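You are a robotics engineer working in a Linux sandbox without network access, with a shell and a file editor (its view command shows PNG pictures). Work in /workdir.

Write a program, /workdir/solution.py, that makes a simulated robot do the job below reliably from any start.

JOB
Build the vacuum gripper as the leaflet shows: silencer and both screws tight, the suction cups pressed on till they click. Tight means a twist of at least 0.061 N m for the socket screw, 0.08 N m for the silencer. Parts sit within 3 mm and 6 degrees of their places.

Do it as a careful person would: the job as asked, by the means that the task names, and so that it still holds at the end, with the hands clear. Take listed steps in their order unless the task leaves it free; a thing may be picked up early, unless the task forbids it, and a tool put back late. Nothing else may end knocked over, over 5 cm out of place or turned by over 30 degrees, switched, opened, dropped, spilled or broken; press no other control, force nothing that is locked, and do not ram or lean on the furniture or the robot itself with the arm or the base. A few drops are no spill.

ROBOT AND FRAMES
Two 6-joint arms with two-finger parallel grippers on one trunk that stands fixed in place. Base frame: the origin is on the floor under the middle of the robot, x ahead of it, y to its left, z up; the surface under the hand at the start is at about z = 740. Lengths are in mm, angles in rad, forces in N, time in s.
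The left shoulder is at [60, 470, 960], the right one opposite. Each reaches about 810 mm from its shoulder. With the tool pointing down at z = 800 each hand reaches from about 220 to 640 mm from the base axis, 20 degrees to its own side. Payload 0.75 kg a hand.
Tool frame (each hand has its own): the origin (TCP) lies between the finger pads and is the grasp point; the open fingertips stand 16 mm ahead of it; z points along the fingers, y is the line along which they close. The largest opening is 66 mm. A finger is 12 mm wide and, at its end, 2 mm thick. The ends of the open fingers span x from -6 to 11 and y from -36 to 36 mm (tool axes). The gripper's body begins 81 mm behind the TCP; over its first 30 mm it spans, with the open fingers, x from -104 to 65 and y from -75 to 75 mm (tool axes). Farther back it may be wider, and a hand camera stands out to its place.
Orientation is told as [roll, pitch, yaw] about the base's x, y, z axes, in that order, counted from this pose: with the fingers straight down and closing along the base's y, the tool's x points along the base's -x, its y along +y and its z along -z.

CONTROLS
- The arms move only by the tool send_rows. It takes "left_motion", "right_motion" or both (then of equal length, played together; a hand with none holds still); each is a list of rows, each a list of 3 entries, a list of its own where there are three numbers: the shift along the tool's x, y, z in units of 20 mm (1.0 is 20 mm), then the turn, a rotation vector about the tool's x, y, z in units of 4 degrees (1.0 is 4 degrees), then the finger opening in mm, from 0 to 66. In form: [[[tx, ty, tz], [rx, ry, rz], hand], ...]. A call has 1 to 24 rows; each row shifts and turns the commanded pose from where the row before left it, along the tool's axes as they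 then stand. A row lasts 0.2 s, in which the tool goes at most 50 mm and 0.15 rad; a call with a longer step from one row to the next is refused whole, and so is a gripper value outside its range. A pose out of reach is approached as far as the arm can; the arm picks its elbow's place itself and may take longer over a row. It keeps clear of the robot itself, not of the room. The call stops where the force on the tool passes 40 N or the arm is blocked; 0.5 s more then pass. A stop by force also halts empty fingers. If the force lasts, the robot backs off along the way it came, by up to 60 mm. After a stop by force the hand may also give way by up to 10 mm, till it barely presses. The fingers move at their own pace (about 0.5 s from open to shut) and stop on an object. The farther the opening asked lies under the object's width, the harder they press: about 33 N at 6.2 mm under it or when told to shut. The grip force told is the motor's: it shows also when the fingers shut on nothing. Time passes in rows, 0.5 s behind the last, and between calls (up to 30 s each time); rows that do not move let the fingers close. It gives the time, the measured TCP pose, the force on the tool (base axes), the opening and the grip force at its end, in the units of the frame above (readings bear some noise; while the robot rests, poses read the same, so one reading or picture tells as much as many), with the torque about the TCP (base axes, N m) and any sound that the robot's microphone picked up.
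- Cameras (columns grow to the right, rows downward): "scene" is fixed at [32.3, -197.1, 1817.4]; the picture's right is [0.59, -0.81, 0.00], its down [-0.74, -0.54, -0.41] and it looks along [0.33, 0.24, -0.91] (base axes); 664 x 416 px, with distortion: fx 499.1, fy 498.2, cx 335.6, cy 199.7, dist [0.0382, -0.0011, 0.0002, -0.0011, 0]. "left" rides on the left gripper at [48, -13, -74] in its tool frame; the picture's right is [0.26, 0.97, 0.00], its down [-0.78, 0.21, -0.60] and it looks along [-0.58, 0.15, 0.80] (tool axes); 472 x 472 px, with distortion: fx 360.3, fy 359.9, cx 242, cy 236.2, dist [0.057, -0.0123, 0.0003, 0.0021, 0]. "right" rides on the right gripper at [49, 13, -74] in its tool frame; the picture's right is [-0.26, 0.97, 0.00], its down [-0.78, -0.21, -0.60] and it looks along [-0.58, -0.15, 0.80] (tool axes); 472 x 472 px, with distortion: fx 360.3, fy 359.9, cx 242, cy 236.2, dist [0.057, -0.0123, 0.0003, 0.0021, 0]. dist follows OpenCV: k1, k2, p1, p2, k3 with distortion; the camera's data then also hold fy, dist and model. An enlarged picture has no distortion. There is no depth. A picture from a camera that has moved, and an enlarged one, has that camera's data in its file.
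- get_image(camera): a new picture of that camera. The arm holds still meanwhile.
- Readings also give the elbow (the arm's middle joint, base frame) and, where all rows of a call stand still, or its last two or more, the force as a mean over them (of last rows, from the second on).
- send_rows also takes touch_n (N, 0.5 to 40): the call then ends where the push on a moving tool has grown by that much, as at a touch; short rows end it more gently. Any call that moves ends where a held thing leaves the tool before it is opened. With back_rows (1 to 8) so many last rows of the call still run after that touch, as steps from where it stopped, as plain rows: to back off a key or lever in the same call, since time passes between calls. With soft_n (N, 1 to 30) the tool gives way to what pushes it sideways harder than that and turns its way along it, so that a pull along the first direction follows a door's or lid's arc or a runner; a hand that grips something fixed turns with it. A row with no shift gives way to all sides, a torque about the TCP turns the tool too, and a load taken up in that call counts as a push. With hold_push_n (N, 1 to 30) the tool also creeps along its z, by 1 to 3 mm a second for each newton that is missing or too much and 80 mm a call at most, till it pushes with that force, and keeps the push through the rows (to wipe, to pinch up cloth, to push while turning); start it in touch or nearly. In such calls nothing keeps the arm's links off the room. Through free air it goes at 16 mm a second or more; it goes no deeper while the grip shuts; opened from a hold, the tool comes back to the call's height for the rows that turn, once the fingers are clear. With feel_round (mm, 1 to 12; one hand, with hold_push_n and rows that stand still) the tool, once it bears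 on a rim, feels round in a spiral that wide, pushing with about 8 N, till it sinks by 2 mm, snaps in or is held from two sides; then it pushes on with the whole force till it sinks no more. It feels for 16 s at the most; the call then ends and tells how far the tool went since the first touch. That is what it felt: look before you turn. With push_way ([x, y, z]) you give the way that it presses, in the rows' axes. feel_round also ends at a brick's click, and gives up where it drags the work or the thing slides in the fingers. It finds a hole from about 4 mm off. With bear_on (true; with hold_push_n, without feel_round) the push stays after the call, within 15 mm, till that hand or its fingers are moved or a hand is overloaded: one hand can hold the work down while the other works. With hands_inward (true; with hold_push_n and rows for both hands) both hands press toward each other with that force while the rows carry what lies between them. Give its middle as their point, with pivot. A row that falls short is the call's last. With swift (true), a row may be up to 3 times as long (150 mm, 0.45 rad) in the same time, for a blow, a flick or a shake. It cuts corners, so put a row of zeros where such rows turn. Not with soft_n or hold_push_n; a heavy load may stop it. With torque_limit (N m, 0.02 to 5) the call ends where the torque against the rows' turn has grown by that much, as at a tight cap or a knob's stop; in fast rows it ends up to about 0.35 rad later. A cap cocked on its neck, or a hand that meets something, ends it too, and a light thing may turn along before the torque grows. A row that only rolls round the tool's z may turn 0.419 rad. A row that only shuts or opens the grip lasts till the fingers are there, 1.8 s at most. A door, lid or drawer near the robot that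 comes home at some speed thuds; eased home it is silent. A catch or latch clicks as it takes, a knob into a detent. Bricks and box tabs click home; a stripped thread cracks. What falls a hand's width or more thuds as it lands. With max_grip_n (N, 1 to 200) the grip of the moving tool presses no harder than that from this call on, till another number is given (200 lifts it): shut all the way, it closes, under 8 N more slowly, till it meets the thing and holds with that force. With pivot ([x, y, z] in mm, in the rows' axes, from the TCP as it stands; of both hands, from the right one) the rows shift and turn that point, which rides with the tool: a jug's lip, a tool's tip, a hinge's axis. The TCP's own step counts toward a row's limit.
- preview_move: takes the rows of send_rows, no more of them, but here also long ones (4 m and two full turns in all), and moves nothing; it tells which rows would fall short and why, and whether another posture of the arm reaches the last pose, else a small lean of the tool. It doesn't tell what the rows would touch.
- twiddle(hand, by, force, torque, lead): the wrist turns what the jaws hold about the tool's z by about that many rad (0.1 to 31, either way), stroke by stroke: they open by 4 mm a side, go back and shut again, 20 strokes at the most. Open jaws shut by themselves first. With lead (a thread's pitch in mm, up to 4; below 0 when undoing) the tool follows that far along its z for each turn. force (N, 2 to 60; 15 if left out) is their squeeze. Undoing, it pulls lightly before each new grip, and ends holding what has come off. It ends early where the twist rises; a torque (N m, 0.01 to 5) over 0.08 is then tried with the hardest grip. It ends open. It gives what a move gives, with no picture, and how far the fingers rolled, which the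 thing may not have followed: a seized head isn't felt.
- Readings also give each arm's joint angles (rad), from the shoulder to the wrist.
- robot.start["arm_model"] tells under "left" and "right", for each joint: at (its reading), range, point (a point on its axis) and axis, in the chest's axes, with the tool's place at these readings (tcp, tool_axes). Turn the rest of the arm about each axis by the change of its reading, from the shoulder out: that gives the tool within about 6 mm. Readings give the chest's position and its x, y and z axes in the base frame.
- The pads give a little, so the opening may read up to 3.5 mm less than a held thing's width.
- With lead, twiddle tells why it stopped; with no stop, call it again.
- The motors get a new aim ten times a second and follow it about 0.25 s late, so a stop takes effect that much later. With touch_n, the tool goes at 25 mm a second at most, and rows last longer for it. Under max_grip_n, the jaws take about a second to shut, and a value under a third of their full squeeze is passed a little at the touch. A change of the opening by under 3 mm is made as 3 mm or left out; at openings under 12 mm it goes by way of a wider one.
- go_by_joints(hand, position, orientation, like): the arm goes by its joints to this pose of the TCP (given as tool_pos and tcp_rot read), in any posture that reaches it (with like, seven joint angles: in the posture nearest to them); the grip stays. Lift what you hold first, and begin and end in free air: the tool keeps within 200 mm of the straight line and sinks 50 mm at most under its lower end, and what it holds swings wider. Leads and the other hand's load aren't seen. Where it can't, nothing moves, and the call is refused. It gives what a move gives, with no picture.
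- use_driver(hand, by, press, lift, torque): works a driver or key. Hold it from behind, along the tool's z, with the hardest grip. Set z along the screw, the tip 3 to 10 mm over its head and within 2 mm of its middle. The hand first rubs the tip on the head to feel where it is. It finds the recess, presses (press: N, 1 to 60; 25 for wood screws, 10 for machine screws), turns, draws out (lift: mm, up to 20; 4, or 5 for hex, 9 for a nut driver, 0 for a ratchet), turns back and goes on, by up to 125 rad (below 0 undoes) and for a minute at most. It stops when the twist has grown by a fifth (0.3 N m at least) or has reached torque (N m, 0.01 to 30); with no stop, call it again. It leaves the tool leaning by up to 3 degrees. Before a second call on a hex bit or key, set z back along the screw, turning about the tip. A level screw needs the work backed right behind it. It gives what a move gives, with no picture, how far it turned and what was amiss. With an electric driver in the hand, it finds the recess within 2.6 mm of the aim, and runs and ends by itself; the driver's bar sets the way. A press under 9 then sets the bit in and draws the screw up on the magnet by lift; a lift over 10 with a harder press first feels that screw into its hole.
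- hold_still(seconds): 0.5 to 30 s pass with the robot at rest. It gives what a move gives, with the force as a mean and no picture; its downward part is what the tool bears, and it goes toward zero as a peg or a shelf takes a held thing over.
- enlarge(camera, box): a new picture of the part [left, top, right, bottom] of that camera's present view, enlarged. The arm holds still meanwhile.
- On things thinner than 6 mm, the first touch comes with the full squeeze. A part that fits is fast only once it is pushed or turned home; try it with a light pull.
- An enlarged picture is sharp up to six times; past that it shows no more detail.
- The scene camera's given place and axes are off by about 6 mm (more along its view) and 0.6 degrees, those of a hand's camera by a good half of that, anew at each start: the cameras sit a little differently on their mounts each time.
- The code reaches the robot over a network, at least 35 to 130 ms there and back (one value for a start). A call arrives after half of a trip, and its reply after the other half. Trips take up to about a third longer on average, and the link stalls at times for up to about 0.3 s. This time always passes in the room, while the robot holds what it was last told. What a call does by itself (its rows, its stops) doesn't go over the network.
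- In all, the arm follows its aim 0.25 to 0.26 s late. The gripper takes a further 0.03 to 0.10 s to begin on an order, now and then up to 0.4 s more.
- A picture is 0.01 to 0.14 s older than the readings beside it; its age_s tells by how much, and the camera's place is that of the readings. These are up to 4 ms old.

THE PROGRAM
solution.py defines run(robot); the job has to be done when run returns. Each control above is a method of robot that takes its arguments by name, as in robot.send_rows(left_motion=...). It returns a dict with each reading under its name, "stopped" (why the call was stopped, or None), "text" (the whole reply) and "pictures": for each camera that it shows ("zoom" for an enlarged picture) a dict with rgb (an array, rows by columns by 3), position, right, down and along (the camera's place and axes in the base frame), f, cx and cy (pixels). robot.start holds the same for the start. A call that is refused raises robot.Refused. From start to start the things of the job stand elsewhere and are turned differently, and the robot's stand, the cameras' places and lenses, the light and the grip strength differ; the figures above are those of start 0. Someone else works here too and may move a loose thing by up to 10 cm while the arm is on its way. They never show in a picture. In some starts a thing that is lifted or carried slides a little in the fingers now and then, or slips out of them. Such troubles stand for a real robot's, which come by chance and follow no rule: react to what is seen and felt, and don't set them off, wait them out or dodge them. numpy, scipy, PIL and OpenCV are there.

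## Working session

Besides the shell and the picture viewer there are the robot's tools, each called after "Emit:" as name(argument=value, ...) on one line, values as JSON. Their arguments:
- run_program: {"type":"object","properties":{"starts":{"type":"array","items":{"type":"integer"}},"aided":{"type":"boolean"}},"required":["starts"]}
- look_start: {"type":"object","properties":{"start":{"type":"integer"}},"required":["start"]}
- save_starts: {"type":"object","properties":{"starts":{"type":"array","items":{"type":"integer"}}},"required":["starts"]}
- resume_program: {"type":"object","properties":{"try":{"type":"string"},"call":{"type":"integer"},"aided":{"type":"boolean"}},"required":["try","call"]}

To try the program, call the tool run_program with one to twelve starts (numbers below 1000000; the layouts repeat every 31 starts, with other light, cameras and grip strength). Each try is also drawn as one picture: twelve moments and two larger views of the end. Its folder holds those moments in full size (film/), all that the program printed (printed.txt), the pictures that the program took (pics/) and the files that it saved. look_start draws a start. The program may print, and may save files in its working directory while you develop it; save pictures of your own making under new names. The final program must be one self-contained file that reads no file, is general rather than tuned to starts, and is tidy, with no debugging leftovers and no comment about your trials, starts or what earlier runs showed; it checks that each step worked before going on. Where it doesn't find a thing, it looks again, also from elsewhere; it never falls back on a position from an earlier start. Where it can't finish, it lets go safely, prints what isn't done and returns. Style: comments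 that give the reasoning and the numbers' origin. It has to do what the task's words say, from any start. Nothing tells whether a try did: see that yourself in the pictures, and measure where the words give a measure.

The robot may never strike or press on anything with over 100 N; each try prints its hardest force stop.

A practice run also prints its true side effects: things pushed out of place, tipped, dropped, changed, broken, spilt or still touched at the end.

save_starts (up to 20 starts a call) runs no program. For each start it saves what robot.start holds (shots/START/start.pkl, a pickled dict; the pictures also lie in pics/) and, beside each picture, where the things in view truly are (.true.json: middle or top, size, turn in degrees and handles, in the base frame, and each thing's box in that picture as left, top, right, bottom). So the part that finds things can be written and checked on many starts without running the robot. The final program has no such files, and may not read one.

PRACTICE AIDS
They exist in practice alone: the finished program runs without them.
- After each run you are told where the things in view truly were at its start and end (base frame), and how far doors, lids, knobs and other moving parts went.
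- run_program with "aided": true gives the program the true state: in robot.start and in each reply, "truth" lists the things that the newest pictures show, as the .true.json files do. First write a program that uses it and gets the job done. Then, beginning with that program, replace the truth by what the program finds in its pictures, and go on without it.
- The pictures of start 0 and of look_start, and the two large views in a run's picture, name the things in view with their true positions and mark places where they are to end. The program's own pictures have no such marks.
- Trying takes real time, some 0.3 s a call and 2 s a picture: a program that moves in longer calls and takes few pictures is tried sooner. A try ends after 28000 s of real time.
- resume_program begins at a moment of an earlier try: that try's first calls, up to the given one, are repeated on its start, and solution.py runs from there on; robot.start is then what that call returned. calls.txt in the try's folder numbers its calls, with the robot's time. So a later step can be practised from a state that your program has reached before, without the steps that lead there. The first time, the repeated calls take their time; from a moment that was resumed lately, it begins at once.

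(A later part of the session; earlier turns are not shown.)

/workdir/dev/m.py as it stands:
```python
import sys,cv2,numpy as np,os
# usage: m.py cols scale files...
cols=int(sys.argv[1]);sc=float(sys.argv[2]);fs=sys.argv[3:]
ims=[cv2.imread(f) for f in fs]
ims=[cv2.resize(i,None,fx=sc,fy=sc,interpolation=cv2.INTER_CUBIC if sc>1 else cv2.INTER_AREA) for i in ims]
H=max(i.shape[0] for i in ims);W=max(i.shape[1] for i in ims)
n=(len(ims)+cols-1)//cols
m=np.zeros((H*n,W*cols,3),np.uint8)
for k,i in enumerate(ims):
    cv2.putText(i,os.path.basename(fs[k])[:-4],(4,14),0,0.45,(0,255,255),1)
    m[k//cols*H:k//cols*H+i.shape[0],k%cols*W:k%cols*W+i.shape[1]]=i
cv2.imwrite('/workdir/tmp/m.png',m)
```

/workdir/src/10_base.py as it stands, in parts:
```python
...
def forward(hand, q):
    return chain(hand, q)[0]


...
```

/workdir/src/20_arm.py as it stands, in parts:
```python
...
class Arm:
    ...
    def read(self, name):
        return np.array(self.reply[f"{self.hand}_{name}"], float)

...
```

```bash
cd /workdir
cat > dev/ansend.py <<'EOF'
import sys,pickle,numpy as np
exec(open('/workdir/src/10_base.py').read())
np.set_printoptions(precision=1,suppress=True,linewidth=170)
def sends(run):
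    f=open('/workdir/runs/%s/sends.pkl'%run,'rb'); L=[]
    while True:
        try: L.append(pickle.load(f))
        except EOFError: return L
if __name__=='__main__':
    L=sends(sys.argv[1]); prev={}
    R=[tuple(map(int,r.split('-'))) for r in sys.argv[2:]]
    for n,h,aim,q,way,F,T,w in L:
        if h in prev and any(a<=n<=b for a,b in R):
            pa,pq=prev[h]
            print(n,h[0],'way',''.join('-0+'[int(v)+1] for v in way),'daim',(aim-pa)[[0,1,2,4]]*1000,'dq',(q-pq)[[0,1,2,4]]*1000,'lead',(aim-q)[[0,1,2,4]]*1000,'p',forward(h,q)[:3,3],'F',F)
        prev[h]=aim,q
EOF
python3 dev/ansend.py 025_start0 68-75 219-226 278-284 305-311 386-393
```

```text
69 r way -+++-- daim [ -1.6  41.1   1.4 -25.7] dq [ -7.   44.6  11.8 -47.4] lead [ 2.1  9.7  2.5 -7.2] p [ 400.1 -210.8  829.6] F [-0.6  0.2  1.5]
70 r way +--+++ daim [  4.2 -42.4  -7.8  -3.3] dq [ 4.3  0.4 -5.6  8.4] lead [  2.  -33.2   0.4 -18.9] p [ 399.4 -209.3  830.8] F [ 1.9  0.9 -2.1]
71 r way -+++-- daim [-5.5 40.6 10.9 -1.4] dq [ -0.6   3.8   6.4 -10.9] lead [-2.9  3.7  4.9 -9.4] p [ 398.9 -209.8  827.6] F [-1.   0.1  2.1]
72 r way ---++- daim [ -0.3 -39.3 -13.3   4.9] dq [  0.7   0.2 -11.7   9.1] lead [ -4.  -35.8   3.3 -13.6] p [ 400.8 -208.1  830.4] F [-0.5 -0.7 -3.5]
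73 r way --++-- daim [ 0.3 -1.3 16.3 -9.4] dq [-1.2 -2.9  9.8  1.5] lead [ -2.4 -34.1   9.9 -24.5] p [ 398.3 -210.7  829.3] F [ 5.7  4.9 -2.5]
74 r way 0++0-0 daim [ 4.3 57.6  1.1 -5.5] dq [ 1.   2.3  3.8 -8. ] lead [  0.8  21.1   7.2 -22. ] p [ 398.5 -211.1  827.4] F [0.4 1.1 9.3]
75 r way 0++0-0 daim [0. 0. 0. 0.] dq [ 0.8  1.3 -0.3 -1.9] lead [  0.1  19.8   7.5 -20. ] p [ 398.6 -210.7  826.9] F [1.3 2.  5.4]
220 l way -+++-- daim [ -4.1  16.9  38.9 -61.2] dq [ -1.5   5.7  44.5 -71.7] lead [ -3.3   1.7  13.  -15.5] p [428.9 -41.  839.4] F [ 1.5 -1.8  1. ]
221 l way --++-- daim [ -0.3 -46.3   5.7  -6.9] dq [-3.  -1.   4.4  0.6] lead [ -0.5 -43.5  14.3 -23.1] p [429.5 -39.1 838.4] F [ 6.7 -8.3 -2.6]
222 l way +---++ daim [  5.9   2.3 -19.5  12.8] dq [ 4.  -0.3 -0.1  6.3] lead [  1.4 -40.9  -5.2 -16.7] p [426.9 -39.6 838.1] F [ 0.7 -0.8 -3.3]
223 l way -+--+- daim [ -6.3  48.2 -10.   12.2] dq [-1.1  0.1 -0.3  2.8] lead [ -3.8   7.1 -14.9  -7.2] p [427.1 -38.9 837.9] F [-6.5  7.3  0.2]
224 l way -+--++ daim [-0.   1.7 -3.9  4.7] dq [-0.5  2.9 -5.   5.4] lead [ -3.3   5.9 -13.9  -7.9] p [427.5 -38.6 837.4] F [-6.7  7.1  0. ]
225 l way 0+++-- daim [  3.6   8.7  37.3 -32. ] dq [  0.6   1.9  14.4 -27.5] lead [ -0.3  12.6   9.  -12.5] p [427.9 -39.3 833.1] F [ 3.1 -3.   2.4]
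226 l way 0+++-- daim [ 0.   4.3  2.4 -6.7] dq [-0.5  2.9  2.  -4. ] lead [  0.2  14.    9.5 -15.2] p [427.9 -39.1 830.9] F [ 2.4 -4.   2. ]
279 l way -++--+ daim [-10.   21.3  27.7 -47. ] dq [ -4.1  13.9  23.3 -44.2] lead [  0.2   1.1  17.  -25. ] p [ 359.6 -142.2  837.2] F [ 2.  -2.2  1.2]
280 l way +++--+ daim [ 5.7  2.  -5.9  7. ] dq [  5.9  -0.1  14.4 -10.7] lead [ 0.1  3.2 -3.3 -7.3] p [ 356.1 -142.1  833.2] F [ 1.8 -4.4  1.7]
281 l way -+-++- daim [ -5.9  -0.1 -13.7   5.6] dq [ -5.1   0.6 -10.9  10.9] lead [ -0.7   2.5  -6.  -12.6] p [ 358.5 -141.6  835.3] F [-2.4  7.2  0.7]
282 l way ++-++- daim [ 5.3  2.1 -6.5  7.3] dq [  1.7   0.7 -16.2  10.2] lead [  2.9   3.9   3.8 -15.5] p [ 358.2 -144.2  840. ] F [-3.6  9.   0.6]
283 l way --+--+ daim [ -6.5 -47.4  20.9 -14.6] dq [ 0.7 -0.5  4.  -2.9] lead [ -4.3 -43.   20.6 -27.2] p [ 357.6 -144.   839.1] F [ 3.8 -9.9 -1.4]
284 l way 0++--+ daim [  4.3  59.6  13.  -11.6] dq [  0.1   6.8  27.5 -37.8] lead [-0.1  9.7  6.  -1. ] p [ 357.5 -142.6  828.5] F [ 2.  -5.6  3.3]
306 l way -++--+ daim [ -5.1  25.6  22.8 -50.4] dq [ -2.1  34.2   5.8 -37.7] lead [ -1.8   2.   12.9 -22.4] p [363.7 -47.5 841.5] F [-0.7  0.5  1.3]
307 l way ++--++ daim [  6.9   2.4 -19.1  12. ] dq [ 2.   3.5 -9.9  8.4] lead [  3.2   0.8   3.7 -18.8] p [363.3 -48.6 842.3] F [-4.1  8.3 -0.4]
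308 l way +-+--+ daim [  0.4 -42.2  10.9  -2.4] dq [ 1.8 -0.1  0.4 -1.6] lead [  1.7 -41.3  14.2 -19.6] p [363.2 -48.9 842.3] F [ 2.6 -2.5 -1.7]
309 l way +-+--+ daim [ 1.4 -0.9  2.2 -2.5] dq [  0.1  -2.9  14.1 -13.5] lead [  3.  -39.3   2.3  -8.5] p [362.4 -48.2 840. ] F [ 4.8 -8.2 -2.5]
310 l way ---++- daim [ -6.6  -1.7 -10.3   1.6] dq [  0.1  -1.4 -13.6  14.1] lead [ -3.7 -39.6   5.6 -21.1] p [363.  -49.3 844.7] F [-0.7  1.  -2.8]
311 l way 0++0-+ daim [  0.9  56.4  26.4 -19.5] dq [ -4.    2.4  29.3 -38.7] lead [ 1.2 14.4  2.7 -1.8] p [363.1 -47.9 835.4] F [ 2.3 -2.8  2.5]
387 r way -+++-- daim [ -8.   35.    6.8 -25.8] dq [ -4.6  30.8  16.9 -37.7] lead [ -1.6   6.6   6.1 -11.8] p [ 398.1 -122.6  860.9] F [1.5 0.7 1.2]
388 r way +---++ daim [  6.8 -40.9 -11.    1.8] dq [ 0.6  0.2 -4.1  0.8] lead [  4.6 -34.5  -0.7 -10.9] p [ 398.7 -121.5  862. ] F [-1.1 -1.8 -2.4]
389 r way +-+--+ daim [ -0.1  -1.7  17.3 -10.7] dq [ 0.2 -1.2  7.9 -5.3] lead [  4.3 -35.    8.6 -16.2] p [ 397.6 -122.5  860.4] F [ 5.5  5.9 -1.1]
390 r way +---++ daim [ -0.    0.7 -15.5   8.1] dq [  1.    0.2 -10.1  14.5] lead [  3.3 -34.4   3.3 -22.7] p [ 397.7 -121.9  862.9] F [ 0.2  0.2 -1.7]
391 r way +++--+ daim [ 0.1 41.9  9.2  0.9] dq [  4.    6.5   6.2 -11.1] lead [ -0.6   0.9   6.2 -10.7] p [ 396.1 -121.1  858.2] F [-0.7 -1.4  1.5]
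392 r way 0++0-0 daim [ -3.7  12.1   8.6 -13.9] dq [-1.4  1.1  4.2 -5.5] lead [ -2.9  11.9  10.6 -19.1] p [ 396.3 -121.9  856.6] F [0.3 2.1 4. ]
393 r way 0++0-0 daim [-0.   3.2  2.1 -5.3] dq [-1.9  6.  -0.6 -1.8] lead [ -1.    9.1  13.3 -22.7] p [ 396.9 -122.6  853.9] F [0.9 1.6 2.8]
```

```bash
cd /workdir && grep "sink\|hover\|MOVE" runs/025_start0/log.txt | sed 's/  */ /g; s/^\[[0-9]* [0-9]*s v[0-9]*\]//; s/\[ /[/g; s/ sink//' | cut -c1-70 | awk '/MOVE/{printf "\n%s\n",$0; next}{printf "%s |",$0}' | sed -E 's/([0-9]\.[0-9])[0-9]/\1/g'
```

```text
 MOVE silencer right [245. 47. 760.] -> [395. -211. 808.] w 19 cost 0.
 hover [-1.1 -1.1 2.2] | 3 [-0.9 -1.5 0.3] [0.4 1.1 9.3] 17.5 | 3 [-0.8 -1.1 -0.1] [1.3 2. 5.4] 17.5 | 6 [-0.4 -0.7 -0.7] [1.2 2.2 10.7] 17.5 | hover [-0.2 -0.2 2.4] | 3 [-0.8 -0.0 -0.4] [-0.3 1.2 11.6] 17.5 | 3 [-1.5 -0.1 -3.1] [1.2 2.5 10.2] 17.5 |
 MOVE stem left [225. 187. 766.] -> [430. -47. 812.] w 12.5 cost 1.2 p
 hover [-0.9 1.3 1.2] | 3 [-0.6 0.6 -3.0] [3.1 -3. 2.4] 10.8 | 3 [-0.6 0.8 -5.2] [2.4 -4. 2. ] 11.0 | 3 [-0.5 0.8 -11.1] [2.7 -3.5 2.4] 11.0 | 3 [-0.3 0.4 -14.5] [1. -0.4 8.7] 11.0 | 3 [-0.3 0.3 -14.5] [1.3 -0.1 9.7] 11.0 | 8 [-0.1 0.2 -14.6] [3. -1.7 15.5] 11.0 | 14 [-0.1 0.3 -14.6] [2.9 -2.8 19.2] 11.0 |
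 MOVE stem right [361. 12. 766.] -> [430. -151. 812.] w 12.5 cost 0.5 
 hover [0.1 0.4 3.0] | 3 [-1.0 -0.5 -3.6] [4. 3. 2.1] 10.8 | 3 [-1.5 -1.1 -7.5] [3.6 3.2 3.6] 10.8 | 3 [-1.3 -0.8 -14.9] [2.8 2.4 6.1] 10.8 | 3 [-1.0 -0.7 -15.2] [1.8 1. 11.5] 10.8 | 8 [-0.9 -0.6 -15.3] [1.5 1.4 18.7] 10.8 | 14 [-0.6 -0.7 -16.0] [5.1 4. 21.8] 10.8 |
 MOVE stem left [336. 331. 766.] -> [362. -151. 812.] w 12.5 cost 1.9 
 hover [-0.3 -1.2 5.3] | 3 [-0.5 0.0 -5.2] [2. -5.6 3.3] 10.8 | 3 [-0.5 0.0 -12.5] [4.1 -5.5 4.4] 10.8 | 3 [-0.4 -0.2 -16.4] [0.2 -4. 6.2] 10.8 |
 MOVE stem left [554. 286. 766.] -> [362. -47. 812.] w 12.5 cost 0.6 p
 hover [0.2 -1. 5.9] | 3 [0.2 0.3 -3.3] [2.3 -2.8 2.5] 11.0 | 3 [-0.0 1.1 -8.3] [-0.7 0.5 2.1] 11.0 | 3 [0.0 1.0 -15.1] [1.9 -2.9 2.6] 11.0 | 3 [0.1 1.0 -15.4] [-1.4 4.7 8.3] 11.0 | 8 [0.5 0.3 -15.9] [2.4 -3. 14.2] 11.0 |
 MOVE keeper left [440. 98. 756.] -> [396. -99. 808.] w 26 cost 4.3 pi
 hover [0.1 -0.6 3. ] | 3 [-1.1 1.3 -6.2] [1.1 -2.5 2. ] 25.3 | 3 [-0.2 0.2 -11.4] [0.2 -1.7 2.7] 25.5 | 3 [-0.6 0.7 -22.1] [1.5 -2.8 0.9] 25.3 | 3 [-0.4 0.5 -30.6] [1.5 -1.6 3.4] 25.3 | 3 [-0.1 0.2 -31.5] [-0.5 -0.2 6.5] 25.3 | 3 [-0.0 0.2 -31.6] [-1.9 2.3 6. ] 25.3 | 8 [0.4 0.4 -33.1] [-2.4 2.7 11.5] 25.3 |
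 MOVE screw right [480. -343. 763.] -> [396. -75. 810.] w 8.5 cost 0.8
 hover [0.2 0.8 3.1] | 2 [-0.3 -0.5 -1.8 ] [0.8 1.8 6.4] 7.0 | 2 [-0.7 -1.2 -7.6 ] [1.6 1.7 3.1] 7.0 | 2 [-0.3 -1.1 -15.7 ] [1.8 3.1 2.3] 7.0 | 2 [-0.7 -1.2 -23.5] [0.7 2.6 2.4] 7.0 |
 MOVE screw right [480. -376. 763.] -> [396. -123. 810.] w 8.5 cost 1.
 hover [-1.2 0.7 -0.4] | 2 [-1.0 -0.0 -2.0] [0.3 2.1 4. ] 7.2 | 2 [-0.4 -0.7 -4.7] [0.9 1.6 2.8] 7.2 | 2 [-0.6 -1.0 -9.3] [0.1 1.2 5.6] 7.2 | 2 [0.1 -0.5 -14.6] [1.6 2.4 3.3] 7.2 | 2 [-0.0 -0.8 -19.2 ] [1.5 4.4 2.4] 7.2 | 2 [-0.4 -1.0 -22.8] [1.4 2. 3.4] 7.2 |
 MOVE suction cup right [307. -133. 754.] -> [430. -47. 844.] w 30 cos

 MOVE suction cup right [300. 22. 754.] -> [430. -47. 844.] w 30 cost 
 hover [-0.5 -0.8 1.8] | 3 [-0.9 -1.1 -0.8 ] [-2.2 -2.7 5.1] 27.9 | 3 [-0.9 -0.6 -1.1] [-1.8 -1.1 6.1] 27.9 | 10 [-1.0 -0.4 -6.1] [4.7 4.6 7.4] 27.9 | 10 [-0.9 -0.2 -6.4 ] [2.9 2. 13.4] 27.9 | 17 [-0.6 0.1 -7.4] [6.2 7.6 24.7] 27.9 |
 MOVE suction cup right [232. -465. 754.] -> [430. -151. 844.] w 30 co
 hover [-0.1 0.1 3.0] | 3 [-0.2 -0.5 -2.7] [3.7 1.1 3.4] 27.7 | 3 [-0.3 -0.7 -6.8] [-0.2 -0.6 5.7] 27.7 | 3 [-0.2 -0.7 -7.0] [1.8 0.5 11.2] 27.7 | 10 [0.0 -0.7 -8.1 ] [5. 3.5 15.4] 27.7 |
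 MOVE suction cup right [228. -87. 755.] -> [362. -151. 844.] w 30 cos
 hover [0.5 0.1 3.1] | 3 [0.7 -0.1 -0.6] [-1.8 -4. 6.9] 28.3 | 3 [0.8 -0.1 -0.8] [-3.6 -6.7 8.9] 28.3 | 10 [0.9 -0.2 -1.2] [-4.3 -5.8 16.8] 28.3 | 17 [0.6 -1. -7.6] [-3.3 -4.7 19.3] 28.5 |
 MOVE suction cup right [328. -468. 754.] -> [362. -47. 844.] w 30 cos
 hover [0.0 0.1 2.7] | 3 [-0.0 -0.7 -5.0] [0.7 -0.2 2.1] 27.6 | 3 [0.3 -0.4 -8.4] [0.3 0.9 8.6] 27.6 | 3 [0.5 -0.2 -8.7] [1.7 2.2 10.1] 27.6 | 10 [0.6 -0.6 -9.7] [3.7 3.5 18.5] 27.7 |
```

```bash
cd /workdir && cat dev/sv.py dev/off.py; python3 dev/m.py 4 0.6 runs/025_start0/o074.jpg runs/025_start0/o080.jpg runs/025_start0/o076.jpg runs/025_start0/o082.jpg; python3 -c "
import cv2;print(cv2.imread('/workdir/runs/025_start0/o074.jpg').shape)"
```

```text
# sv.py run cols scale n n n-m ... : montage of saved views (overlay if there is one, suffix r for raw)
import sys,pickle,cv2,numpy as np,os,glob
run=glob.glob('/workdir/runs/'+sys.argv[1])[0];cols=int(sys.argv[2]);sc=float(sys.argv[3]);ns=[]
for a in sys.argv[4:]:
    raw=a.endswith('r');a=a.rstrip('r')
    ns+=[(n,raw) for n in (range(int(a.split('-')[0]),int(a.split('-')[1])+1) if '-' in a else [int(a)])]
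ims=[]
for n,raw in ns:
    o='%s/o%03d.jpg'%(run,n)
    if not os.path.exists('%s/v%03d.pkl'%(run,n)): continue
    i=cv2.imread(o) if os.path.exists(o) and not raw else np.ascontiguousarray(pickle.load(open('%s/v%03d.pkl'%(run,n),'rb'))['raw'][:,:,::-1])
    i=cv2.resize(i,None,fx=sc,fy=sc,interpolation=cv2.INTER_CUBIC if sc>1 else cv2.INTER_AREA);cv2.putText(i,str(n),(4,14),0,0.45,(0,255,255),1);ims.append(i)
H=max(i.shape[0] for i in ims);W=max(i.shape[1] for i in ims);n=(len(ims)+cols-1)//cols
m=np.zeros((H*n,W*min(cols,len(ims)),3),np.uint8)
for k,i in enumerate(ims): m[k//cols*H:k//cols*H+i.shape[0],k%cols*W:k%cols*W+i.shape[1]]=i
cv2.imwrite('/workdir/tmp/m.png',m)
# offline helpers: exec the sources with hooks, load saved views
import sys,glob,os,types
_src=''.join(open(f).read() for f in sorted(glob.glob('/workdir/src/*.py')))+open('/workdir/dev/hooks.py').read()
open('/workdir/tmp/all.py','w').write(_src)
exec(compile(_src,'/workdir/tmp/all.py','exec'))
DEV['save']=False
def loadview(run,n,arm=None):
    d=pickle.load(open(glob.glob('/workdir/runs/%s/v%03d.pkl'%(run,n))[0],'rb'))
    a=Arm.__new__(Arm) if arm is None else arm
    if arm is None: a.hand=d['hand'];a.offsets=d['offsets'];a.mount=d['mount'];a.given_mount=d['given'];a.white_balance=d['wb']
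    v=View.__new__(View); v.arm=a; v.reading=d['reading']; v.opening=d['opening']; v.raw=d['raw']; v.f=d['f']; v.centre=d['centre']
    v.size=np.array(v.raw.shape[1::-1]); v.n=n
    v.fingers=v.filled([v.pixels(apply(inverse(a.mount),finger_corners(v.opening,s))) for s in (1,-1)])
    return v
def show(ims,cols,scale=1,name='m'):
    ims=[(getattr(i,'im',None) if getattr(i,'im',None) is not None else i.raw[:,:,::-1]) if isinstance(i,View) else i for i in ims]
    ims=[cv2.resize(np.ascontiguousarray(i),None,fx=scale,fy=scale,interpolation=cv2.INTER_CUBIC if scale>1 else cv2.INTER_AREA) for i in ims]
    H=max(i.shape[0] for i in ims);W=max(i.shape[1] for i in ims);n=(len(ims)+cols-1)//cols
    m=np.zeros((H*n,W*cols,3),np.uint8)
    for k,i in enumerate(ims): m[k//cols*H:k//cols*H+i.shape[0],k%cols*W:k%cols*W+i.shape[1]]=i if i.ndim==3 else i[...,None]
    cv2.imwrite('/workdir/tmp/%s.png'%name,m)
def loadck(path):
    class R: start={'pictures':{}}; Refused=Exception
    s=spy(R()); return restore(s,open(glob.glob('/workdir/runs/'+path)[0],'rb').read())
def loadrun(run):
    c=loadck(run+'/ck_cal*'); T,ns=pickle.load(open(glob.glob('/workdir/runs/%s/truth.pkl'%run)[0],'rb'))
    A={a.hand:a for a in c.arms}; V={}
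    for f in sorted(glob.glob('/workdir/runs/%s/v*.pkl'%run)):
        n=int(f[-7:-4]); V[n]=loadview(run,n,A[pickle.load(open(f,'rb'))['hand']])
    return c,T,ns,V
(472, 472, 3)
```

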